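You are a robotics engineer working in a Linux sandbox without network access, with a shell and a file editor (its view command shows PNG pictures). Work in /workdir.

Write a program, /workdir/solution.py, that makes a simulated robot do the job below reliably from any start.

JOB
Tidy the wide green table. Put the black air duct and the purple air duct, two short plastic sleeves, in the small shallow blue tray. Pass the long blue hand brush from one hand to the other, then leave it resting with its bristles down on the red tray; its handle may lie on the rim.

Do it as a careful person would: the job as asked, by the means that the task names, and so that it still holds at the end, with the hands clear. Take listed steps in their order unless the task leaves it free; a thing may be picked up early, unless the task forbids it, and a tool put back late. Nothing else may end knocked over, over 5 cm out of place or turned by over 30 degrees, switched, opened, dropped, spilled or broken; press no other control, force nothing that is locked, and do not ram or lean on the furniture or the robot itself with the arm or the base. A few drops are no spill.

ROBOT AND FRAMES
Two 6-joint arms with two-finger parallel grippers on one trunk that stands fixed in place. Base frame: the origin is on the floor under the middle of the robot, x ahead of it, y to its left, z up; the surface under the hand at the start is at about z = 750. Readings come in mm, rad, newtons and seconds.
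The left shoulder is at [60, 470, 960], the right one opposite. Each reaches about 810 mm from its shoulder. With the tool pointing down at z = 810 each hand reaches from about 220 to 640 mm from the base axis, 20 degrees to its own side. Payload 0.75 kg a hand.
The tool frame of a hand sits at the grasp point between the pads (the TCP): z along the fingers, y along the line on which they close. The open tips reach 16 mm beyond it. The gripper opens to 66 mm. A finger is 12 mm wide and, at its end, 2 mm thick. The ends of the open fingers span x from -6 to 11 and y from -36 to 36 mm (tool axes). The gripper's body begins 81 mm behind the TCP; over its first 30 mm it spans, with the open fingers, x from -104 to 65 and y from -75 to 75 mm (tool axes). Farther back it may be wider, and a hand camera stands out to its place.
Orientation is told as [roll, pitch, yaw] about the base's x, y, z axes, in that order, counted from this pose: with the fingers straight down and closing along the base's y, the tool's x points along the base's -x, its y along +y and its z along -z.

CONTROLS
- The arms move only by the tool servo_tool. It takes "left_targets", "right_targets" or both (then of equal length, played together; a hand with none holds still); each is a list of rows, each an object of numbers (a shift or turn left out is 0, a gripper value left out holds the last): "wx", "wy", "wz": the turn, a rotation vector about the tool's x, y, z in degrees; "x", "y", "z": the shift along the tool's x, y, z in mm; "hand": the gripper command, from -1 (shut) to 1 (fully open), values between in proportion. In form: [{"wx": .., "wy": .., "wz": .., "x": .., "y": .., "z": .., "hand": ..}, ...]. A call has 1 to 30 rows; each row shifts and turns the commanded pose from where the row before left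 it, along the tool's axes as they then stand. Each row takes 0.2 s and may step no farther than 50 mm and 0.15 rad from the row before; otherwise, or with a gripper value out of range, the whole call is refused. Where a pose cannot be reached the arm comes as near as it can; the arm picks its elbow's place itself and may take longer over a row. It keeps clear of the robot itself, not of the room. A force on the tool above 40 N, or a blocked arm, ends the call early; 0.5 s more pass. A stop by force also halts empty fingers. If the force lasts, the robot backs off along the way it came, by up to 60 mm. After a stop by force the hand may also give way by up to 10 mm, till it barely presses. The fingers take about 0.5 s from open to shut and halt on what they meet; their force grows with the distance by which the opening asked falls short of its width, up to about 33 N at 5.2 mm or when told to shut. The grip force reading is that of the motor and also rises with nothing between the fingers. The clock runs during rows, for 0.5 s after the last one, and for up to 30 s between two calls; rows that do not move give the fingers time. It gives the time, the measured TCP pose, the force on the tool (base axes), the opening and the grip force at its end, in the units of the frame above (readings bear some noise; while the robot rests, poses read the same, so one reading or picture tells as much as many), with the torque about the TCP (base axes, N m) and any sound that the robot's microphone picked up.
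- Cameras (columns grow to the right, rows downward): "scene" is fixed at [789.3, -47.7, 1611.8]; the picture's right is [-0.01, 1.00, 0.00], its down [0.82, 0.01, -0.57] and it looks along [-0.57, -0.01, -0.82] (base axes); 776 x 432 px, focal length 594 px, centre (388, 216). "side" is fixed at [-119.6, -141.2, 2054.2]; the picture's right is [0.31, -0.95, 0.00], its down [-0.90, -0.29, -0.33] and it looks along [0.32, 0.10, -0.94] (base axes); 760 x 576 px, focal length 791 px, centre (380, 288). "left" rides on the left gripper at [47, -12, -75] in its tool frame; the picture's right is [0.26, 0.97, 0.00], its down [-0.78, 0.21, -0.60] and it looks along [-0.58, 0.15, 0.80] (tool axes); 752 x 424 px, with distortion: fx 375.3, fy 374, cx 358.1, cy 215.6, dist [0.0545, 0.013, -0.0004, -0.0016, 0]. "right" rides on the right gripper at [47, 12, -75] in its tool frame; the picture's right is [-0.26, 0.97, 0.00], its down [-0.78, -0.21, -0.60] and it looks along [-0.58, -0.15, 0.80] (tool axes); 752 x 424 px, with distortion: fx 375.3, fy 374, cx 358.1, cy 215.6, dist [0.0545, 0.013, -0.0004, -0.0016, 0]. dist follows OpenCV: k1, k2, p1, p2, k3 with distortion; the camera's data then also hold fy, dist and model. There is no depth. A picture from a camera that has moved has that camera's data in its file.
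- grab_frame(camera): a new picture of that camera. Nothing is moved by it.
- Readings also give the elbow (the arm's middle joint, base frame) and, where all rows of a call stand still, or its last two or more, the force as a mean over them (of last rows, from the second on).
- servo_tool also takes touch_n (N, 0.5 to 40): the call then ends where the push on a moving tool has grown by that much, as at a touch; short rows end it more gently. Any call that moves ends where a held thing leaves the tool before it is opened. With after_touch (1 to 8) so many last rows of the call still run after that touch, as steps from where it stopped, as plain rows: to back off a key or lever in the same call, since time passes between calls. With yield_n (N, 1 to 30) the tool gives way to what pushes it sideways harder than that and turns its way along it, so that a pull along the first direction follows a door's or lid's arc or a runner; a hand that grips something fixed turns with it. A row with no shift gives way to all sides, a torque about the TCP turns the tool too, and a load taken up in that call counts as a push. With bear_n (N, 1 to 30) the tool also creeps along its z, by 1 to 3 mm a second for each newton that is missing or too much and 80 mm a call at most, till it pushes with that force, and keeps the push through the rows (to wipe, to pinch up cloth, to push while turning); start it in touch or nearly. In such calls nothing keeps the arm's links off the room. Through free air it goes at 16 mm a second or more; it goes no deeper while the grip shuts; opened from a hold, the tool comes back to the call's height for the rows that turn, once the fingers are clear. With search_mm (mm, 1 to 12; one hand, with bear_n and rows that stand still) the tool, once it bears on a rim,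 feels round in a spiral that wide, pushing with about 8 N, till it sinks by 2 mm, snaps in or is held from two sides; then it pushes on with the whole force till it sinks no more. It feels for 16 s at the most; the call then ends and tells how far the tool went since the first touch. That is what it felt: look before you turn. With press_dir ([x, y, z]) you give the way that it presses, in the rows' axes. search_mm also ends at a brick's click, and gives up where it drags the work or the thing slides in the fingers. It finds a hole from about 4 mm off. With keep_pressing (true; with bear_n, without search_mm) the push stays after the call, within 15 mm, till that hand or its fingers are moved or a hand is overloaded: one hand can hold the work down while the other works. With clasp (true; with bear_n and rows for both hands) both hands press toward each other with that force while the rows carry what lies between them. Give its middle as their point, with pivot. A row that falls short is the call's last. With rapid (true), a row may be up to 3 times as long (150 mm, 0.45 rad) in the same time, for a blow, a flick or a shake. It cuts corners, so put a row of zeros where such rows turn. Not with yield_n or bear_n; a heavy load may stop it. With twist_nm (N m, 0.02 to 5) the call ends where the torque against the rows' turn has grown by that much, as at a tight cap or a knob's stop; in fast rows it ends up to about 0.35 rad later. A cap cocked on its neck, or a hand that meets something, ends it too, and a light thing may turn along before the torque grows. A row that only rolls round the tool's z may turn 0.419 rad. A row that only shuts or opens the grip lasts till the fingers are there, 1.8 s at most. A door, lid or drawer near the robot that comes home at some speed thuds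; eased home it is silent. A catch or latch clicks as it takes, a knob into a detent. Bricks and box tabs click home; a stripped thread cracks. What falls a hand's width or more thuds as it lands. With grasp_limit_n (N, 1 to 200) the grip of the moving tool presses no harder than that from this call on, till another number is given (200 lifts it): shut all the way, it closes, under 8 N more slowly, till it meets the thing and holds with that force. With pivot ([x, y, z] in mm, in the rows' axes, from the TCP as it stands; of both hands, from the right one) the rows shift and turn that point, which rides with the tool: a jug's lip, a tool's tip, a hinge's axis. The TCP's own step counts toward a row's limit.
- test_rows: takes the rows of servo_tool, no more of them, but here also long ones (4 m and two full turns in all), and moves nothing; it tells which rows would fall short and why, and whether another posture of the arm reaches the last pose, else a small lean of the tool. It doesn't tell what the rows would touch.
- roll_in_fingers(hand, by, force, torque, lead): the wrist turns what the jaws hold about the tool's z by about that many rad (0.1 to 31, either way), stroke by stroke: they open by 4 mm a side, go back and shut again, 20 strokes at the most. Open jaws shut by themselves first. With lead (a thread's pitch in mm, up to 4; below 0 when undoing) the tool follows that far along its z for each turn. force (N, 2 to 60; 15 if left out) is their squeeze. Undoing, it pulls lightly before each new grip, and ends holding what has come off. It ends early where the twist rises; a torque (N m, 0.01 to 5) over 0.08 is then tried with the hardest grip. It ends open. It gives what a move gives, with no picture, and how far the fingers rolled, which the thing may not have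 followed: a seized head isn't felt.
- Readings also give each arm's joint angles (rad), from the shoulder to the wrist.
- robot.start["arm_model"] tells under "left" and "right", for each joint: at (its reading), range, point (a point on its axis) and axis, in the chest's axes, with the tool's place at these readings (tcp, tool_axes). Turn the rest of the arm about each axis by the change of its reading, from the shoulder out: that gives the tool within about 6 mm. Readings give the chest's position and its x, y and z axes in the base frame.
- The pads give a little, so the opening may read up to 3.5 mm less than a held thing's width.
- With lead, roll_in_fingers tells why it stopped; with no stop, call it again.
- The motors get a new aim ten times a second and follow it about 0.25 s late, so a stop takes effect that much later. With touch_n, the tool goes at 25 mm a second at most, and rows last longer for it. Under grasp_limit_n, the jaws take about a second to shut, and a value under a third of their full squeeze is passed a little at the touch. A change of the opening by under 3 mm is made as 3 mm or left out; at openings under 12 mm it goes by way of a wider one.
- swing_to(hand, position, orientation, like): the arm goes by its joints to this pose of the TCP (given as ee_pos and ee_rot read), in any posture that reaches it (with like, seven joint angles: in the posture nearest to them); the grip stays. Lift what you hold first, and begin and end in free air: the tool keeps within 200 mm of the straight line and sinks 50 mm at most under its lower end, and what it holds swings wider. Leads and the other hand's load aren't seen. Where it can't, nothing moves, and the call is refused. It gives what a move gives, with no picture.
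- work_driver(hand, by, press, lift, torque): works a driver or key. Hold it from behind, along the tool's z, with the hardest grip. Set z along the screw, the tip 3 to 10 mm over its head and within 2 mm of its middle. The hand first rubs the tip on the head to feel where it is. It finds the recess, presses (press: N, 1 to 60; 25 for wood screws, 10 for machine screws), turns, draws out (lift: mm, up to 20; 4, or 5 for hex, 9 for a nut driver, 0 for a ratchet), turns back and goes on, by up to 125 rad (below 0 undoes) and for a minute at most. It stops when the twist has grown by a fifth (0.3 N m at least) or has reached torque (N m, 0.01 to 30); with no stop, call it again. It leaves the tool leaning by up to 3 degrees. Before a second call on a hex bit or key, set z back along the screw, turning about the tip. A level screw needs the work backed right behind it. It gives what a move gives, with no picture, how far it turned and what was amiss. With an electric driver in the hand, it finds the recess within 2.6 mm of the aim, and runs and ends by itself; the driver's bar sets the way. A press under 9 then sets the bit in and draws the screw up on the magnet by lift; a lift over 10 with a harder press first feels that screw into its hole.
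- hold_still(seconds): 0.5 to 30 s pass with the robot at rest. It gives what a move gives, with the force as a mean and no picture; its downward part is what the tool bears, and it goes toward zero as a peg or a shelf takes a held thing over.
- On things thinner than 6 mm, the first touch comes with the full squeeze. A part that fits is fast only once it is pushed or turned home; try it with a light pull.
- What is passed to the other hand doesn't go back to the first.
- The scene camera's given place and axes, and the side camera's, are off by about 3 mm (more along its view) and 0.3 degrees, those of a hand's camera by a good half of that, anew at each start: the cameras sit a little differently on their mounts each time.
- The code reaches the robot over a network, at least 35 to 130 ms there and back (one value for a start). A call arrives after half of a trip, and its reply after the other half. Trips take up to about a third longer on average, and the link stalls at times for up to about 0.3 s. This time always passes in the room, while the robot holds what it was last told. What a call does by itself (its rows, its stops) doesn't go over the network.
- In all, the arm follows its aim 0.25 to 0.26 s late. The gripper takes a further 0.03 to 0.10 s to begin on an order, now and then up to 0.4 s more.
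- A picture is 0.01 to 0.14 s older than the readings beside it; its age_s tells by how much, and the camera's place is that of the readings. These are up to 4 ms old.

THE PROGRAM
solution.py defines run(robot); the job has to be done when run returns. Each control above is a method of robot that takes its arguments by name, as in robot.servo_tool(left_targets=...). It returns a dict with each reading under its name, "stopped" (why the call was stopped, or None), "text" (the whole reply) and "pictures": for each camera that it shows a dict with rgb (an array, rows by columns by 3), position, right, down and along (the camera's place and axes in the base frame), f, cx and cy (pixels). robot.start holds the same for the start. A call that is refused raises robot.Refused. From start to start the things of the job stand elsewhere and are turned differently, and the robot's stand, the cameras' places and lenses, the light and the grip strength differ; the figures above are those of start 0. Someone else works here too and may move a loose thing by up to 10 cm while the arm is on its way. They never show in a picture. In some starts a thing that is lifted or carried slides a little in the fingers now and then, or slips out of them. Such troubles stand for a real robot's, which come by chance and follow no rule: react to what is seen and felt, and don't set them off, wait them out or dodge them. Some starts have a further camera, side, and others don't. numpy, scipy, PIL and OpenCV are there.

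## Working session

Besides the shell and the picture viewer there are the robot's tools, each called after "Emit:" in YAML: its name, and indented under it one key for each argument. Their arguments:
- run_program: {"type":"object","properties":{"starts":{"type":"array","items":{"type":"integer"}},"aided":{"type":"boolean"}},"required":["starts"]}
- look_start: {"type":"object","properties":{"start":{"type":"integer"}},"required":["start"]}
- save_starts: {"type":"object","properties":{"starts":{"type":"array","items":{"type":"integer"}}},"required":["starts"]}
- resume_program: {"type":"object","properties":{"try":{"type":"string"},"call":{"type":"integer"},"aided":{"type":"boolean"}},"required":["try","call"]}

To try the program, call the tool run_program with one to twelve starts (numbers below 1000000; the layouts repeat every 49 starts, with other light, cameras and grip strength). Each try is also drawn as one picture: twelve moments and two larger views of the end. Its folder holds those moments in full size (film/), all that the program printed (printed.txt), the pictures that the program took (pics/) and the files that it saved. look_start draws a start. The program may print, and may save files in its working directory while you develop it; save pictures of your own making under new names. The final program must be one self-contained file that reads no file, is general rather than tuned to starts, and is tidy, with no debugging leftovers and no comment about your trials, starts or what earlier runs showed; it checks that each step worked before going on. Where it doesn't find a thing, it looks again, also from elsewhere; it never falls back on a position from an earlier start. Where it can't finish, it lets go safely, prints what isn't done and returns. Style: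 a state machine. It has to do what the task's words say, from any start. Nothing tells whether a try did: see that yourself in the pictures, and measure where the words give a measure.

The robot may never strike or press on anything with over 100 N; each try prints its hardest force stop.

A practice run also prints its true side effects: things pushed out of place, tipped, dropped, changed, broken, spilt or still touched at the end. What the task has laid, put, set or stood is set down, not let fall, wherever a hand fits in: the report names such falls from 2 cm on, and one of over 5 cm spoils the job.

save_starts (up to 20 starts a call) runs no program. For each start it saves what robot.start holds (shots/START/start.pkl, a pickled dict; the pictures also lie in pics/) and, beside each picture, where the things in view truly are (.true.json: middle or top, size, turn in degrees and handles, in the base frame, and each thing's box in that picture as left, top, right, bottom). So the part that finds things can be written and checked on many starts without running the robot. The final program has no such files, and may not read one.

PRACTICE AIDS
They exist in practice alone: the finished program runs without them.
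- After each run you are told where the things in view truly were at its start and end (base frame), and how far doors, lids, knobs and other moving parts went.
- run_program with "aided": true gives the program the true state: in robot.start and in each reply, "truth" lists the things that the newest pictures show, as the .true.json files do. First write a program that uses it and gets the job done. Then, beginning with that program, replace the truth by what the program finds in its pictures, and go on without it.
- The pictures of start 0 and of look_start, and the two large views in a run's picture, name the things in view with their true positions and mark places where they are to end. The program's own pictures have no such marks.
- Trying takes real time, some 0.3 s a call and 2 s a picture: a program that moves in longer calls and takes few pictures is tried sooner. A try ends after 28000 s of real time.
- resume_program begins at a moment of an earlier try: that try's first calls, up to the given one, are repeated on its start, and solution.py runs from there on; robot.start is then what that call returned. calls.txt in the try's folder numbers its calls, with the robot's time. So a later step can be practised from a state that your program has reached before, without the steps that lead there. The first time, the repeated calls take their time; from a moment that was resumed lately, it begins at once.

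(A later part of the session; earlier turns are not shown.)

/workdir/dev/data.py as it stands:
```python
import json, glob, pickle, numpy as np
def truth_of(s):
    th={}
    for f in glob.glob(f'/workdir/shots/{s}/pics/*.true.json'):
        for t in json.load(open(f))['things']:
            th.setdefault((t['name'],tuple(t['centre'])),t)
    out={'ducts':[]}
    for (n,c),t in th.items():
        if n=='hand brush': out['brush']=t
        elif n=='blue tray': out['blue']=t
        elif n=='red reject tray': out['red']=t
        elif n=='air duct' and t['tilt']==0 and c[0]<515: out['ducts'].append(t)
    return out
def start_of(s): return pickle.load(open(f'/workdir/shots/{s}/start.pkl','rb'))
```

```bash
cd /workdir; ls runs | tail -15; cat runs/024_start2537/printed.txt; tail -5 /tmp/d0.txt /tmp/d1.txt; grep -c . /tmp/d0.txt /tmp/d1.txt; grep -E "FAIL|CRASH" /tmp/d0.txt /tmp/d1.txt; pgrep -af dry.py
```

```text
023_start23
023_start27
023_start30
024_start2002
024_start2052
024_start2102
024_start2152
024_start2202
024_start2252
024_start2302
024_start2337
024_start2384
024_start2441
024_start2475
024_start2537
Not done: brush
/tmp/d0.txt:4
/tmp/d1.txt:6
```

View /workdir/runs/024_start2537/film.png

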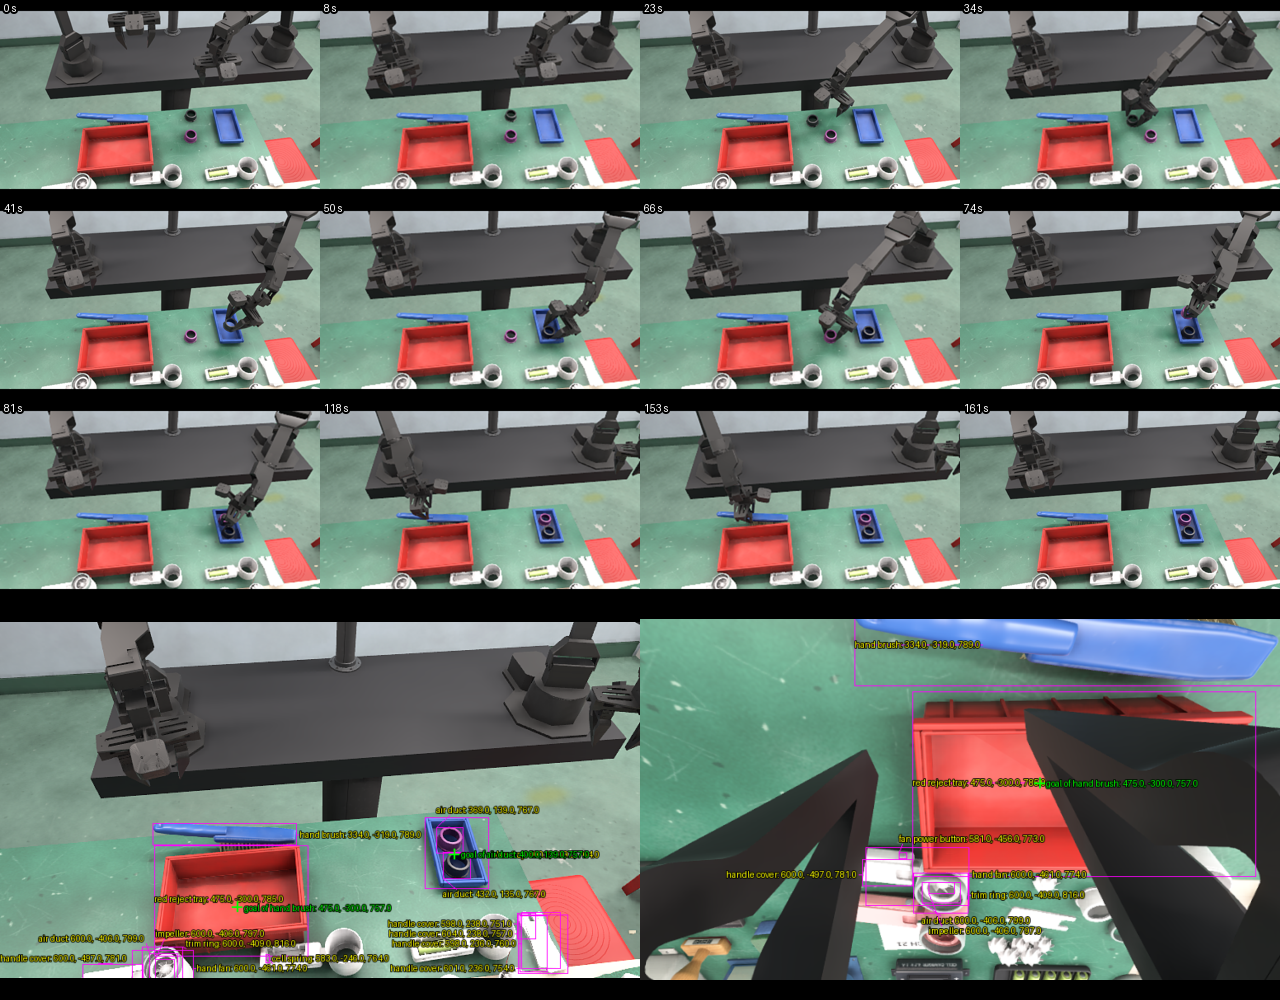

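```bash
cd /workdir; cat /tmp/d0.txt /tmp/d1.txt; sed -n 55,100p runs/024_start2537/calls.txt | cut -c1-220; wc -l src/*.py
```

```text
88 L39 ok 43s D D appr <brush[312,-270]> pick shif(r41r30N) appr pick pres(r-56f10F) take lay(l55r43N) {}
130 L32 ok 123s appr pick stow <blue tray[371,195]> veri D appr pick CLEAR[22,0,45] shif(r41r30Nr-30) appr pick pres(r-56f0F) take lay(l55r43N) {'pick:platform': 0}
136 L38 ok 61s D D appr pick shif(r-15r11N) appr pick pres(l-76f50N) take lay(r-14r22F) <red tray[480,-252]> {}
138 L40 ok 17s D D appr <red tray[339,-163]> pick pres(l49r38Nr15) CLEAR[11,11,30] take lay(r-56f20F) {'pick:hand-red t': -4, 'pick:platform': 1}
81 L32 ok 63s appr <black duct[216,72]> pick stow veri D appr pick CLEAR[22,0,45] shif(r41r30Nr-30) appr pick pres(r-56f0F) take lay(l55r43N) {'pick:platform': 0}
87 L38 ok 39s D D appr <red tray[474,-258]> pick shif(r-15r11N) appr pick pres(l-77f40F) take lay(r6r22F) {}
89 L40 ok 21s D appr <blue tray[262,148]> pick stow veri appr pick pres(l41r30Nr15) CLEAR[0,0,60] take lay(r-56f30F) {'pick:hand-red t': -4, 'pick:platform': 0, 'pres:platform': 1}
145 L47 ok 17s D D appr <brush[207,-231]> pick CLEAR[32,32,45] pres(r41r30Nr-30) take lay(l-97f40F) {'pick:platform': -1}
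179 L32 ok 93s D D appr pick CLEAR[22,0,45] shif(r41r30Nr-30) appr pick pres(r-56f0F) take lay(l55r43N) <red tray[341,-248]> {'pick:platform': 0}
185 L38 ok 48s appr <black duct[325,47]> pick stow veri D appr pick shif(r-15r11N) appr pick pres(l-76f50N) take lay(r-14r22F) {}
55 66.2 s servo_tool
56 67.2 s servo_tool
57 69.4 s servo_tool
58 73.2 s servo_tool
59 73.7 s grab_frame
60 73.8 s grab_frame
61 74.2 s grab_frame
62 75.6 s servo_tool
63 76.1 s grab_frame
64 76.2 s grab_frame
65 76.7 s grab_frame
66 77.8 s servo_tool
67 79.5 s servo_tool
68 81.3 s servo_tool
69 82.9 s servo_tool
70 83.9 s servo_tool
71 83.9 s grab_frame
72 111.5 s servo_tool
73 115.3 s servo_tool
74 115.3 s grab_frame
75 117.2 s servo_tool
76 118.4 s servo_tool
77 118.4 s grab_frame
78 119.3 s grab_frame
79 119.5 s grab_frame
80 120.8 s servo_tool
81 120.8 s grab_frame
82 122.5 s servo_tool
83 122.6 s grab_frame
84 124.6 s servo_tool
85 125.5 s servo_tool
86 152.9 s servo_tool
87 154.7 s servo_tool
88 156.3 s servo_tool
89 160.1 s servo_tool
90 160.5 s grab_frame
91 160.6 s grab_frame
   24 src/00_head.py
  175 src/10_geometry.py
  124 src/20_models.py
  322 src/30_vision.py
  262 src/40_arm.py
  356 src/45_world.py
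  289 src/50_plans.py
  424 src/60_job.py
 1976 total
```

```bash
cd /workdir; cat src/60_job.py
```

```text
# ------------------------------------------------------------------ the job

MOST_SETBACKS = 14   # for each thing
MOST_STEPS = 400
FAIR_COST = 40.0     # where the plain way costs more, the thing may first be moved to a better spot
SWAP_COST = 35.0     # for a giver of the brush that is not the first hand to have held it


class Job:
    """The state machine. Each state is a method that does one step, checks it and returns the next state."""

    def __init__(self, robot):
        self.robot, self.world = robot, World(robot)
        things = self.world.things
        self.left, self.right = (self.world.arms[side] for side in ("left", "right"))
        self.red, self.blue, self.brush = (things[name] for name in ("red tray", "blue tray", "brush"))
        self.ducts = [things["black duct"], things["purple duct"]]
        self.trays = {**dict.fromkeys(self.ducts, self.blue), self.brush: self.red}   # in the order of the job
        self.setbacks = dict.fromkeys(self.trays, 0)
        self.done = set()         # the things that have been set down in their trays and seen there
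        self.unseen = {self.blue}   # the things that are yet to be looked at closely
        self.shifted = set()      # the things that have been moved to a better spot
        self.giver = None         # the hand that first held the brush
        self.taker = None         # the hand that it has been passed to
        self.thing = self.ducts[0]
        self.arm = self.grip = None
        self.purpose = None       # the state that deals with the thing once it is held
        self.stopped_arm = None

    def run(self):
        state = self.survey
        for _ in range(MOST_STEPS):
            self.world.debug_state(self, state)  # DEV
            try:
                state = state()
            except Stopped as stop:
                self.stopped_arm, state = stop.arm, self.recover
            if state is None:
                break
        undone = [thing.name for thing in self.trays if thing not in self.done]
        print("Not done: " + ", ".join(undone) if undone else "The job is done.")

    # ---- steps that several states share

    def setback(self, state, weight=1):
        """Counts a failed step, and goes on with this state unless there have been too many."""
        self.setbacks[self.thing] += weight
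        return state if self.setbacks[self.thing] < MOST_SETBACKS else self.choose

    def park(self, arm):
        sign = 1 if arm is self.left else -1
        spot = pose((340, sign * 400, 980), tool_axes(-sign * 0.25))
        if not arm.load and distance(arm.pose, spot) > 30:
            self.world.travel(arm, spot)

    def lose(self, thing):
        """Forgets where a thing is and how it lies."""
        thing.pose, thing.askew = None, True
        self.unseen.add(thing)
        self.done.discard(thing)
        self.shifted.discard(thing)

    def look_down_on(self, points, height, thing):
        """Seeks a thing with the camera of the free hand that gets the better view of the points."""
        world = self.world
        plans = [(*plan_lookout(world, arm, points, height), arm) for arm in (self.left, self.right) if not arm.load]
        _, view, arm = min(plans, key=lambda plan: plan[0])
        if view is None:
            return None
        self.park(world.other(arm))
        arm.set_opening(FULL_OPENING)
        world.travel(arm, view)
        return world.look(arm, thing, anew=True)

    def back_off_to_view(self, arm, thing, T):
        """Takes the hand to where it sees the thing, turned as T and back from it."""
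        view = plan_view(self.world, arm, [T], carry(thing.pose, thing.points))[1]
        self.world.travel(arm, T @ pose((0, 0, -100)) if view is None else view)

    def reach_in(self, arm, thing, opening):
        """Brings the open fingers round the thing, looking on the way; tells whether they got there."""
        def goal(back=0.0):
            return thing.pose @ self.grip.pose @ pose((0, 0, -back))

        if abs(arm.opening - opening) > 2:
            arm.set_opening(opening)
        arm.move(goal(STAND_OFF + 6), within=8.0)
        for back in (STAND_OFF - 10, 0.0, 0.0):
            expected, changes = goal(), self.world.changes
            if self.world.look(arm, thing) is False or offset(goal(), expected, 60) > 15 or self.world.changes > changes:
                return False
            if arm.miss(goal(back)) < 3.5:
                return True
            arm.move(goal(back), pace=9.0, within=2.0)
        if arm.miss(goal()) > 5:
            arm.troubles.append(goal())
            return False
        return True

    def take_hold(self, arm, thing, opening):
        """Reaches in and shuts the fingers; tells whether they hold the thing, and else draws them back."""
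        if self.reach_in(arm, thing, opening):
            arm.set_opening(0.0)
            if -6 < arm.opening - self.grip.width < 10:
                thing.pose = thing.pose @ self.grip.pose @ inverse(self.grip.held)
                arm.load, arm.grip, arm.sag = thing, inverse(arm.pose) @ thing.pose, self.grip.sag
                return True
            arm.troubles.append(arm.pose)
            arm.set_opening(max(opening, arm.opening + 6))
        arm.draw_back(60)
        return False

    def let_go(self, arm, side):
        """Opens the fingers by so much a side and draws them back."""
        arm.load = None
        arm.set_opening(arm.opening + 2 * side)
        arm.draw_back(50)

    def above(self, arm, place, level):
        """The hand's pose with the held thing over a place, and all of it higher than this level."""
        goal = place @ inverse(arm.grip)
        return shifted(goal, UP * (level - arm.points(goal)[-len(arm.load.points):, 2].min()))

    def set_down(self, arm, place, side):
        """Lowers the held thing onto its place and lets it go."""
        thing, goal = arm.load, place @ inverse(arm.grip)
        above = min(arm.pose[2, 3] - goal[2, 3], 30.0)
        arm.move(shifted(goal, UP * above), pace=10.0, within=3.0)
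        arm.move(shifted(goal, -1.5 * UP), pace=6.0)
        if arm.pose[2, 3] > goal[2, 3] + 3:
            arm.move(shifted(goal, -1.5 * UP), pace=6.0)
        thing.pose = shifted(place, (arm.pose - goal)[:3, 3] * (1, 1, 0))
        thing.askew = bool(place[2, 2] < 0.9999)
        self.let_go(arm, side)

    def in_its_tray(self, thing):
        """Tells whether a duct lies in the blue tray, or the brush has its bristles down in the red one."""
        tray = self.trays[thing]
        if thing.pose is None or tray.pose is None:
            return False
        points = carry(thing.pose, thing.points)
        if thing is self.brush:
            points = points[thing.points[:, 2] < 1]
        low = points[:, 2].min() < TABLE_Z + TRAY_FLOOR + 14
        return low and tray.inset(points).min() > 2 and (thing is not self.brush or thing.pose[2, 2] > 0.9)

    def put_in(self, arm, tray, place, side):
        """Sets the held thing down at a place in a tray, unless that has moved or the thing has slid."""
        world, rim = self.world, TABLE_Z + tray.size[2]
        expected, in_tray = tray.pose, inverse(tray.pose) @ place
        world.travel(arm, self.above(arm, place, rim + 25))
        for last_look in (False, True):
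            world.survey([tray] + [arm.load] * (arm.load is self.brush))
            if tray.pose is not None:
                world.look(arm, tray)
            if tray.pose is None or offset(tray.pose, expected, 80) > (6 if last_look else 15) or not arm.holds():
                return self.setback(self.choose)
            expected = tray.pose
            if not last_look:
                arm.move(self.above(arm, tray.pose @ in_tray, rim + 10), pace=10.0, within=3.0)
        self.set_down(arm, tray.pose @ in_tray, side)
        return self.verify

    # ---- the states

    def survey(self):
        """Finds the things with the fixed cameras."""
        world = self.world
        world.survey([thing for thing in world.things.values() if thing not in self.done and not world.holder(thing)])
        return self.choose

    def choose(self):
        """Decides what comes next."""
        waiting = [t for t in self.trays if t not in self.done and self.setbacks[t] < MOST_SETBACKS]
        for arm in (self.left, self.right):
            if arm.load and not arm.holds():
                self.stopped_arm = arm
                return self.recover
            if arm.load:
                self.thing, self.arm = arm.load, arm
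                if arm.load not in waiting:
                    return self.put_aside
                return self.search if self.trays[arm.load].pose is None else self.purpose
        if not waiting:
            return self.check
        thing = self.thing = waiting[0]
        if thing.pose is None or self.trays[thing].pose is None:
            return self.search
        if self.trays[thing] in self.unseen:
            return self.inspect
        return self.study if thing in self.unseen else self.approach

    def search(self):
        """Looks again with the arms out of the way, and then with a hand's camera along the table."""
        world = self.world
        missing = self.trays[self.thing] if self.trays[self.thing].pose is None else self.thing
        for arm in (self.left, self.right):
            self.park(arm)
        self.survey()
        if missing.pose is None and missing is self.thing and not missing.askew:
            self.lose(missing)
            self.survey()
        for y in (100, -100, 300, -300):
            if missing.pose is None:
                self.look_down_on(box(240, 480, y - 80, y + 80, TABLE_Z, TABLE_Z), 300, missing)
        if missing.pose is None:
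            missing.not_at.clear()
        return self.setback(self.choose, 5 if missing.pose is None else 1)

    def inspect(self):
        """Looks closely at the small tray, which leaves the fingers little room."""
        tray = self.trays[self.thing]
        self.unseen.discard(tray)
        if self.look_down_on(carry(tray.pose, tray.points), 190, tray):
            return self.choose
        return self.setback(self.survey)

    def study(self):
        """Looks closely at a thing that has fallen, to learn how it lies."""
        thing = self.thing
        place = thing.pose
        if self.look_down_on(carry(place, thing.points), 230 if thing is self.brush else 140, thing):
            self.unseen.discard(thing)
            return self.approach
        thing.not_at.append(place)
        self.lose(thing)
        return self.setback(self.choose)

    def spots(self, arm, lay):
        """The spots to which this hand may shift the thing, which lies or hangs so."""
        sequels = []
        for hand in self.hands() if self.thing is self.brush else ():
            cost, grip = handiest_grip(self.world, hand, passed=bool(self.taker))
            sequels += [(cost + SWAP_COST * (hand is not arm), hand, grip)] * bool(grip)
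        return free_spots(self.world, self.thing, lay, sequels)

    def hands(self):
        """The hands that may pick the thing up: the brush does not go back once it has been passed."""
        return [self.taker] if self.thing is self.brush and self.taker else [self.left, self.right]

    def plan(self):
        """Chooses the hand and the grip for picking the thing up, and what is to follow."""
        world, thing = self.world, self.thing
        if thing is not self.brush:
            purpose, planner = self.stow, plan_duct_fetch
        else:
            purpose, planner = (self.lay, plan_brush_refetch) if self.taker else (self.present, plan_brush_fetch)
        limit, self.grip = MOST_COST, None
        for arm in [self.left] if purpose == self.stow else self.hands():
            swap = SWAP_COST * (purpose == self.present and self.giver is world.other(arm))
            cost, grip = planner(world, arm, thing, limit - swap)
            world.debug_plans([(cost, grip, arm)])  # DEV
            if grip:
                limit, self.arm, self.grip, self.purpose = cost + swap, arm, grip, purpose
        if limit > FAIR_COST and not (self.grip and thing in self.shifted):
            for arm in self.hands():
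                cost, grip = plan_shift(world, arm, thing, self.spots(arm, thing.pose), limit)
                world.debug_plans([(cost, grip, arm)])  # DEV
                if grip:
                    limit, self.arm, self.grip, self.purpose = cost, arm, grip, self.shift

    def approach(self):
        """Takes a hand to where it sees the thing from near its grip."""
        world, thing = self.world, self.thing
        self.plan()
        if self.grip is None:
            self.lose(thing)
            return self.setback(self.choose, 4)
        self.park(world.other(self.arm))
        place, changes = thing.pose, world.changes
        self.back_off_to_view(self.arm, thing, place @ self.grip.pose)
        if not world.look(self.arm, thing):
            thing.not_at.append(place)
            self.arm.troubles.append(place @ self.grip.pose)
            thing.pose = None
            return self.setback(self.survey)
        if not thing.askew:
            world.near_edge = min(world.near_edge, carry(thing.pose, thing.middle)[0])
        as_planned = offset(thing.pose, place, 100) < 22 and world.changes == changes
        return self.pick if as_planned else self.setback(self.approach, 0.5)

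    def pick(self):
        """Takes hold of the thing and lifts it."""
        arm, thing = self.arm, self.thing
        opening = fetch_opening(self.world, thing, self.grip)[1]
        if opening is None or not self.take_hold(arm, thing, opening):
            return self.setback(self.approach)
        thing.not_at, thing.witnesses = [], []
        if thing is self.brush:
            self.giver = self.giver or arm
        self.world.get_clear(arm)
        arm.move(shifted(arm.pose, 15 * UP), pace=8.0)
        return self.choose

    def stow(self):
        """Sets the held duct down in the blue tray."""
        world, arm = self.world, self.arm
        others = [duct for duct in self.ducts if duct is not self.thing and self.in_its_tray(duct)]
        place = plan_stow(world, arm, alone=not others)
        return self.setback(self.shift, 3) if place is None else self.put_in(arm, self.blue, place, 4.5)

    def present(self):
        """Holds the brush out to the other hand."""
        world, giver = self.world, self.arm
        world.survey([self.red], forget=False)
        held, taker = inverse(giver.grip), world.other(giver)
        grip = plan_taking(world, giver, held, laying_costs(world, taker))[1]
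        if grip is None:
            return self.setback(self.shift, 3)
        self.grip = grip
        world.travel(giver, plan_meeting(world, {giver: held, taker: grip.pose})[1] @ held)
        world.look(giver)
        world.survey([self.brush])
        return self.take_over if giver.holds() else self.choose

    def take_over(self):
        """The other hand takes hold of the brush, and the first lets go."""
        world, giver, brush = self.world, self.arm, self.brush
        taker = world.other(giver)
        self.back_off_to_view(taker, brush, brush.pose @ self.grip.pose)
        if not (world.look(taker, brush) and giver.holds() and self.take_hold(taker, brush, self.grip.width + 22)):
            self.park(taker)
            return self.setback(self.choose)
        self.arm, self.purpose = taker, self.lay
        self.let_go(giver, 11)
        if taker.holds():
            self.taker = taker
            self.park(giver)
            world.look(taker)
            world.survey([brush])
        return self.choose

    def lay(self):
        """Lays the held brush down with its bristles in the red tray."""
        world, arm = self.world, self.arm
        self.taker = arm
        self.park(world.other(arm))
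        place = plan_rest(world, arm, inverse(arm.grip), self.grip.width)[1]
        return self.setback(self.shift, 3) if place is None else self.put_in(arm, self.red, place, 7)

    def verify(self):
        """Makes sure that the thing which was set down rests in its tray."""
        world, arm, thing = self.world, self.arm, self.thing
        self.back_off_to_view(arm, thing, arm.pose @ pose((0, 0, 40)))
        seen = world.look(arm, thing)
        if not seen or not self.in_its_tray(thing):
            thing.askew = True
            seen = self.look_down_on(carry(thing.pose, thing.points), 230 if thing is self.brush else 140, thing)
        if not seen:
            self.lose(thing)
        elif self.in_its_tray(thing):
            self.done.add(thing)
            return self.choose
        return self.setback(self.choose, 2)

    def shift(self):
        """Sets the held thing down on a free part of the table."""
        world, arm, thing = self.world, self.arm, self.thing
        spots = self.spots(arm, arm.pose @ arm.grip)
        place = plan_spot(world, arm, thing, inverse(arm.grip), arm.opening, spots)[1]
        if place is None:
            return self.setback(self.choose, MOST_SETBACKS)
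        world.travel(arm, self.above(arm, place, TABLE_Z + 20))
        world.look(arm)
        self.set_down(arm, place, 7)
        self.shifted.add(thing)
        return self.setback(self.choose)

    def recover(self):
        """After a move has been stopped: notes what has fallen, and gets the hand clear."""
        world, arm = self.world, self.stopped_arm
        self.setbacks[self.thing] += 1
        world.note(self.robot.hold_still(seconds=1.0))
        fallen = [hand for hand in (self.left, self.right) if hand.load and not hand.holds()]
        for hand in fallen:
            self.lose(hand.load)
            hand.load = None
        if not fallen:
            arm.troubles.append(arm.pose)
        if self.setbacks[self.thing] > 2 * MOST_SETBACKS:
            return None
        if arm.load:
            arm.move(shifted(arm.pose, 15 * UP + arm.relief()), pace=8.0)
            return self.choose
        arm.set_opening(arm.opening + 10)
        arm.draw_back(40)
        for hand in (self.left, self.right):
            self.park(hand)
        return self.survey

    def put_aside(self):
        """Gives the held thing up: it is set down on a free spot, or else on whatever is below it."""
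        arm = self.arm
        if self.setbacks[self.thing] < MOST_SETBACKS + 4:
            self.shift()
        if arm.load:
            lowest = carry(arm.pose @ arm.grip, arm.load.points)
            drop = (lowest[:, 2] - self.world.support(lowest)).min()
            arm.move(shifted(arm.pose, -drop * UP), pace=6.0)
            arm.load.pose, arm.load.askew = arm.pose @ arm.grip, True
            self.let_go(arm, 7)
        return self.choose

    def check(self):
        """Takes the hands away and makes sure that everything is still in its tray."""
        world = self.world
        for arm in (self.left, self.right):
            self.park(arm)
        places = {thing: thing.pose for thing in self.done}
        world.survey([self.red, self.blue] + list(self.done))
        for thing, place in places.items():
            if not self.in_its_tray(thing):
                self.thing, thing.pose, thing.askew = thing, place, True
                height = 230 if thing is self.brush else 140
                if not (self.look_down_on(carry(place, thing.points), height, thing) and self.in_its_tray(thing)):
                    self.lose(thing)
                    return self.setback(self.choose, 2)
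        for arm in (self.left, self.right):
            self.park(arm)
        return None


def run(robot):
    Job(robot).run()
```

```bash
cd /workdir; cat src/50_plans.py
```

```text
# ------------------------------------------------------------------ choosing grips and places
# Each plan is the cheapest of many options; costs stand for a stretched arm, little room and the like.

DUCT_WIDTH, HEAD_WIDTH, NECK_WIDTH = 2 * DUCT_RADIUS, 2 * HEAD_HALF_WIDTH, 2 * HANDLE_RADIUS
MOST_COST = 70.0   # a plan that costs more is not worth trying
STAND_OFF = 36.0   # how far short of a grip the hand takes its last look
MEETING_Z = TABLE_Z + RED_TRAY[2] + 32


class Grip:
    """A way to hold a thing: the tool's pose in the thing's frame, and the width between the pads."""

    def __init__(self, point, axes, depth, width, cost, sag=0.0, end=None, roll=0.0):
        self.held = pose(point, axes) @ pose((-0.5, 0.0, depth - 15.0))   # once the pads have squared the thing up
        self.pose = pose(point, turn((roll, 0, 0)) @ axes) @ pose((-0.5, 0.0, depth - 15.0))
        self.width, self.cost = width, cost
        self.sag = sag   # the angle by which the thing may sink
        self.end = end   # the brush's end toward which the hand leans


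def cheapest(options, further_cost, limit=MOST_COST):
    """The option of the least total cost, from (first cost, option) pairs: (cost, option), or (inf, None)."""
    best = math.inf, None
    for cost, option in sorted(options, key=lambda pair: pair[0]):
        if cost >= limit:
            break
        cost += further_cost(option)
        if cost < limit:
            best, limit = (cost, option), cost
    return best


def crowding(world, points, but=None):
    """The cost of the hand's points being near other things; inf where they are in one."""
    room = min(gap(points, world.in_the_way(but)), gap(points, [(PLATFORM, np.eye(4), 0.0)]) - 3)
    if room < -5 or (points[:, 2] - TABLE_Z).min() < 2:
        return math.inf
    return short_of(room, 9, 2.5) + short_of(world.clutter_gap(points), 10, 8)


def duct_grips(duct):
    """Grips across the sleeve, from above, however the duct lies."""
    axis, back = duct.pose[:3, 2], duct.pose[:3, :3].T
    yaws = math.atan2(axis[1], axis[0]) + np.radians(np.arange(-180, 180, 15))
    for yaw, lean in product(yaws, (-20, 0, 10, 20, 30, 40, 48)):
        axes = tool_axes(yaw, math.radians(lean))
        if abs(axes[:, 1] @ axis) < 0.2:
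            yield Grip((0, 0, 13 + 3.5 * axis[2]), back @ axes, 8.0, DUCT_WIDTH, (lean / 25) ** 2 + (lean < 0))


def brush_grips():
    """Each hand takes one end of the brush and leans away from the other.

    The head's flat sides hold it the better, the nearer to its balance point. In a grip on the
    neck the handle's end bears against the hand; that grip may come from the side, too.
    """
    grips = []
    for end, inward, places, leans in (("front", 0.0, (-112, -95, -75, -55), range(0, 61, 10)),
                                       ("rear", math.pi, (5, -15, -35), (0, 11, 22))):
        for x, lean, roll in product(places, leans, (np.eye(3), HALF_TURN)):
            cost = ((x - BRUSH_BALANCE) / 48) ** 4 + ((lean - 15) / 30) ** 2
            axes = tool_axes(inward, math.radians(lean)) @ roll
            grips.append(Grip((x, 0, 52), axes, 13.0, HEAD_WIDTH, cost, 0.06 + abs(x - BRUSH_BALANCE) / 900, end))
    for (x, lean), tilt in product(((40, 30), (48, 38), (54, 43)), (0, -15, 15, -30, 30, -45, 45, -72, 72, -88, 88)):
        square = 90 * round(tilt / 100)
        axes = turn((math.radians(square), 0, 0)) @ tool_axes(math.pi, math.radians(lean))
        grips.append(Grip(handle_axis(x), axes, 8.0 if square else 13.0, NECK_WIDTH, 4 + abs(tilt) / 5, 0.16, "rear",
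                          math.radians(tilt - square)))
    return grips


BRUSH_GRIPS = brush_grips()
TAKING_GRIPS = [g for g in BRUSH_GRIPS if abs(g.pose[2, 1]) < 0.01]


def fetch_opening(world, thing, grip):
    """The cost of reaching round a thing, and the opening that leaves most room inside and outside the fingers."""
    def cost(opening):
        points = hand_points(opening)
        return crowding(world, np.vstack([carry(T, points - (0, 0, back)) for back in (0, 20, STAND_OFF + 6)]), thing)

    T, bodies = thing.pose @ grip.pose, world.obstacles(thing)
    way_out = 12.0 * overhung(carry(T, hand_points(grip.width)), bodies)
    if (grip.pose != grip.held).any():
        way_out += short_of(gap(carry(T @ inverse(grip.held), thing.points), bodies), 0, 3)
    openings = [min(grip.width + 2 * side, FULL_OPENING) for side in (10.5, 7, 4.5, 3)]
    return cheapest([(way_out + short_of((o - grip.width) / 2, 10, 2.5), o) for o in openings], cost)


def fetch_options(arm, thing):
    """The grips on a thing that the arm reaches, each with its first cost."""
    grips = BRUSH_GRIPS if thing.name == "brush" else duct_grips(thing)
    options = [(g.cost + arm.strain(thing.pose @ g.pose), g) for g in grips]
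    return [(cost, g) for cost, g in options if cost < math.inf]


def wrist_turned(arm, T):
    """The cost of a wrist that is turned far from its middle."""
    q = arm.link.solve(arm.as_read(T))
    return (q[5] / 1.3) ** 2 + (q[3] / 0.8) ** 2


def plan_duct_fetch(world, arm, duct, limit):
    """The cost and the grip with which this hand picks a duct up."""
    options = [(cost + wrist_turned(arm, duct.pose @ g.pose), g) for cost, g in fetch_options(arm, duct)]
    return cheapest(options, lambda grip: fetch_opening(world, duct, grip)[0], limit)


def plan_place(world, arm, thing, held, width, places, further_cost):
    """The cheapest of these places for a thing, held with the tool at this pose in its frame."""
    costs, poses = (np.array(column) for column in zip(*places))
    points = hand_points(width + 10)

    def further(T):
        cost = arm.twist(T @ held)
        cost += further_cost(T) if cost < math.inf else 0
        return cost + (crowding(world, carry(T @ held, points), thing) if cost < math.inf else 0)

    return cheapest(zip(costs + arm.stretch(poses @ held), poses), further)


def attitudes_to_set_down(thing, lay):
    """How a thing may be set down, with a cost each: upright, or a duct also inverted or as it lay."""
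    return [(0.0, np.eye(3))] + [(4.0, UPSIDE_DOWN), (10.0, lay[:3, :3])] * (not thing.period)


def plan_stow(world, arm, alone):
    """Where the held duct is to stand in the tray; while it is alone there, it leaves room for the other."""
    tray, duct, held = world.things["blue tray"], arm.load, inverse(arm.grip)
    others = [(s, t.pose, 0.0) for t in world.resting() if t is not tray for s in t.obstacle]
    places = [(cost + (abs(along) - 33) ** 2 / 40, duct.set_on(tray.pose @ standing(along, 0, yaw, TRAY_FLOOR), attitude))
              for along in ((-33, 33) if alone else (-42, -33, -24, 24, 33, 42))
              for yaw in np.radians(np.arange(0, 360, 15))
              for cost, attitude in attitudes_to_set_down(duct, arm.pose @ arm.grip)]

    def further(T):
        room = gap(carry(T, duct.points), others)
        return math.inf if room < 1 else short_of(room, 12, 3) + wrist_turned(arm, T @ held)

    return plan_place(world, arm, duct, held, DUCT_WIDTH, places, further)[1]


def brush_rests():
    """The poses, in the red tray's frame, in which the bristles stand on its floor and the handle lies on its rim."""
    inner = np.array(RED_TRAY[:2]) / 2 - TRAY_RIM
    head = box(HEAD_FRONT, HEAD_REAR, -HEAD_HALF_WIDTH, HEAD_HALF_WIDTH, 0, 0)
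    toe = np.array([HEAD_FRONT + 4, 0, 0])
    rests = []
    for yaw, across, front in product(np.radians(np.arange(-30, 31, 7.5)), range(-45, 46, 15), (-97, -88, -75, -60, -50)):
        start = np.array([front, across, TRAY_FLOOR])
        to_rim = min((np.sign(d) * side - p) / d for d, side, p in zip(heading(yaw), inner, start) if abs(d) > 1e-6)
        crossing = to_rim + toe[0]
        rise = RED_TRAY[2] - TRAY_FLOOR - (handle_axis(crossing)[2] - HANDLE_RADIUS - 0.5)
        T = pose(start, turn(UP * yaw) @ turn((0, -rise / to_rim, 0))) @ pose(-toe)
        room = (inner - np.abs(carry(T, head)[:, :2])).min()
        square = abs((start + to_rim * heading(yaw))[1]) < inner[1] - 22
        if room > 11 and square and 36 < crossing < 100:
            cost = short_of(room, 22, 6) + (np.linalg.norm(T[:2, 3]) / 60) ** 2 + (yaw / 0.5) ** 2
            rests += [(cost, T), (cost, pose(axes=HALF_TURN) @ T)]
    return rests


BRUSH_RESTS = brush_rests()


def plan_rest(world, arm, held, width):
    """The cost and the pose of the best rest for the brush, held with the tool at this pose in its frame."""
    tray, brush = world.things["red tray"], world.things["brush"]
    return plan_place(world, arm, brush, held, width, [(cost, tray.pose @ T) for cost, T in BRUSH_RESTS],
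                      lambda T: short_of(world.clutter_gap(carry(T, brush.points)), 15, 8))


def laying_costs(world, arm):
    """Tells for a grip what it would cost this hand to lay the brush down with it."""
    return cache(lambda grip: plan_rest(world, arm, grip.held, grip.width)[0] + 6 * (grip.width == NECK_WIDTH))


def hands_apart(giving, taking):
    """The cost of the two hands being near each other, at these poses in the brush's frame."""
    if abs(giving[0, 3] - taking[0, 3]) < 50:
        return math.inf
    room = gap(carry(taking, hand_points(HEAD_WIDTH + 22)),
               [(s, giving @ T, 0.0) for s, T in hand_bodies(HEAD_WIDTH + 22)])
    return math.inf if room < 15 else short_of(room, 35, 10)


def plan_meeting(world, holds):
    """The cost and the pose of the brush where two hands meet; holds tells the tool's pose on it for each arm."""
    tray = world.things["red tray"].pose
    left, right = (holds[world.arms[side]] for side in ("left", "right"))
    toward_left = math.pi / 2 if left[0, 3] > right[0, 3] else -math.pi / 2
    steps = np.array(list(product((-60, -30, 0, 30), (-80, -40, 0, 40, 80), (-0.3, 0, 0.3))))
    poses = np.array([standing(tray[0, 3] - 35 + x, tray[1, 3] + 150 + y, toward_left + yaw, MEETING_Z)
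                      for x, y, yaw in steps])
    costs = ((steps / (50, 70, 0.4)) ** 2).sum(1) + sum(arm.stretch(poses @ G) for arm, G in holds.items())

    def further(T):
        cost = sum(arm.twist(T @ G @ pose((0, 0, -back))) / 2 for arm, G in holds.items() for back in (0, 70))
        hands = np.vstack([carry(T @ G, hand_points(FULL_OPENING)) for G in holds.values()])
        return cost + (crowding(world, hands, world.things["brush"]) if cost < math.inf else 0)

    return cheapest(zip(costs, poses), further, 30.0)


def plan_taking(world, giver, held, laying, limit=MOST_COST):
    """The cost and the grip for the hand that takes the brush from the giver's tool at this pose on it."""
    def further(grip):
        cost = laying(grip)
        cost += hands_apart(held, grip.pose) if cost < limit else 0
        return cost + (plan_meeting(world, {giver: held, world.other(giver): grip.pose})[0] if cost < limit else 0)

    return cheapest([(g.cost, g) for g in TAKING_GRIPS if (g.end == "rear") == (g.pose[0, 3] > held[0, 3])],
                    further, limit)


def plan_brush_fetch(world, giver, brush, limit):
    """The cost and the grip with which this hand picks the brush up for the other to take over and lay down."""
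    laying = laying_costs(world, world.other(giver))
    least = {end: cheapest([(g.cost, g) for g in TAKING_GRIPS if g.end != end], laying, limit)[0]
             for end in ("front", "rear")}

    def further(grip):
        cost = fetch_opening(world, brush, grip)[0] - least[grip.end]
        return cost + (plan_taking(world, giver, grip.held, laying, limit)[0] if cost < math.inf else 0)

    return cheapest([(cost + least[g.end], g) for cost, g in fetch_options(giver, brush)], further, limit)


def plan_brush_refetch(world, arm, brush, limit):
    """The cost and the grip with which this hand picks the brush up to lay it down itself."""
    laying = laying_costs(world, arm)
    return cheapest(fetch_options(arm, brush), lambda grip: fetch_opening(world, brush, grip)[0] + laying(grip), limit)


def handiest_grip(world, arm, passed):
    """The cost and the grip with which this hand best goes on with the brush, wherever that lies."""
    laying = laying_costs(world, arm if passed else world.other(arm))
    return cheapest([(g.cost, g) for g in TAKING_GRIPS],
                    laying if passed else lambda grip: plan_taking(world, arm, grip.held, laying)[0])


def free_spots(world, thing, lay, sequels):
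    """Places on the bare table, between the arms, with room all round for the thing; each with a cost.

    That includes the cheapest of the sequels, which are (cost, arm, grip) for picking it up again.
    """
    bodies, places = world.obstacles(thing), []
    for x, y, yaw in product(range(230, 500, 30), range(-110, 200, 30), np.radians(np.arange(0, 360, 30))):
        for cost, attitude in attitudes_to_set_down(thing, lay):
            T = thing.set_on(standing(x, y, yaw), attitude)
            points = carry(T, thing.points)
            if points[points[:, 2] < TABLE_Z + 5, 0].min() > world.near_edge - 20:
                room = min(gap(points, bodies), world.clutter_gap(points))
                if room > 10:
                    cost += min((c + arm.strain(T @ grip.pose) for c, arm, grip in sequels), default=0)
                    places.append((cost + short_of(room, 40, 8) + ((x - 330) / 150) ** 2 + (y / 100) ** 2, T))
    return sorted(places, key=lambda place: place[0])[:150]


def plan_spot(world, arm, thing, held, width, spots):
    """The cost and the pose of the best of these spots for a thing, held with the tool at this pose in its frame."""
    return plan_place(world, arm, thing, held, width, spots, lambda T: 0.0) if spots else (math.inf, None)


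def plan_shift(world, arm, thing, spots, limit):
    """The cost and the grip with which this hand moves a thing to one of these spots."""
    least = min((cost for cost, _ in spots), default=math.inf)

    def further(grip):
        cost = fetch_opening(world, thing, grip)[0] - least
        return cost + (plan_spot(world, arm, thing, grip.held, grip.width, spots)[0] if cost < math.inf else 0)

    return cheapest([(cost + least, g) for cost, g in fetch_options(arm, thing)], further, limit)


def plan_view(world, arm, poses, points):
    """The cost and the pose of a hand, turned as one of these poses and back from it, that has the points in view."""
    bodies, points = world.around(arm), points[::max(len(points) // 40, 1)]
    views = [((aside / 60) ** 2 + ((back - 110) / 50) ** 2, T @ pose((aside, 0, -back)))
             for T, aside, back in product(poses, range(-60, 61, 20), (70, 100, 130))]
    return cheapest([(cost + 6 * (1 - arm.shows(V, points)), V) for cost, V in views],
                    lambda V: arm.strain(V) / 3 + short_of(gap(arm.points(V), bodies), 30, 5), 200.0)


def plan_lookout(world, arm, points, height):
    """The cost and the pose of a hand that looks down on the points from about this height over them."""
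    above = points.mean(axis=0) + UP * (height - 110)
    poses = [pose(above, tool_axes(yaw, lean)) for yaw in np.radians(np.arange(-90, 91, 30)) for lean in (-0.3, 0.1, 0.5)]
    return plan_view(world, arm, poses, points)
```

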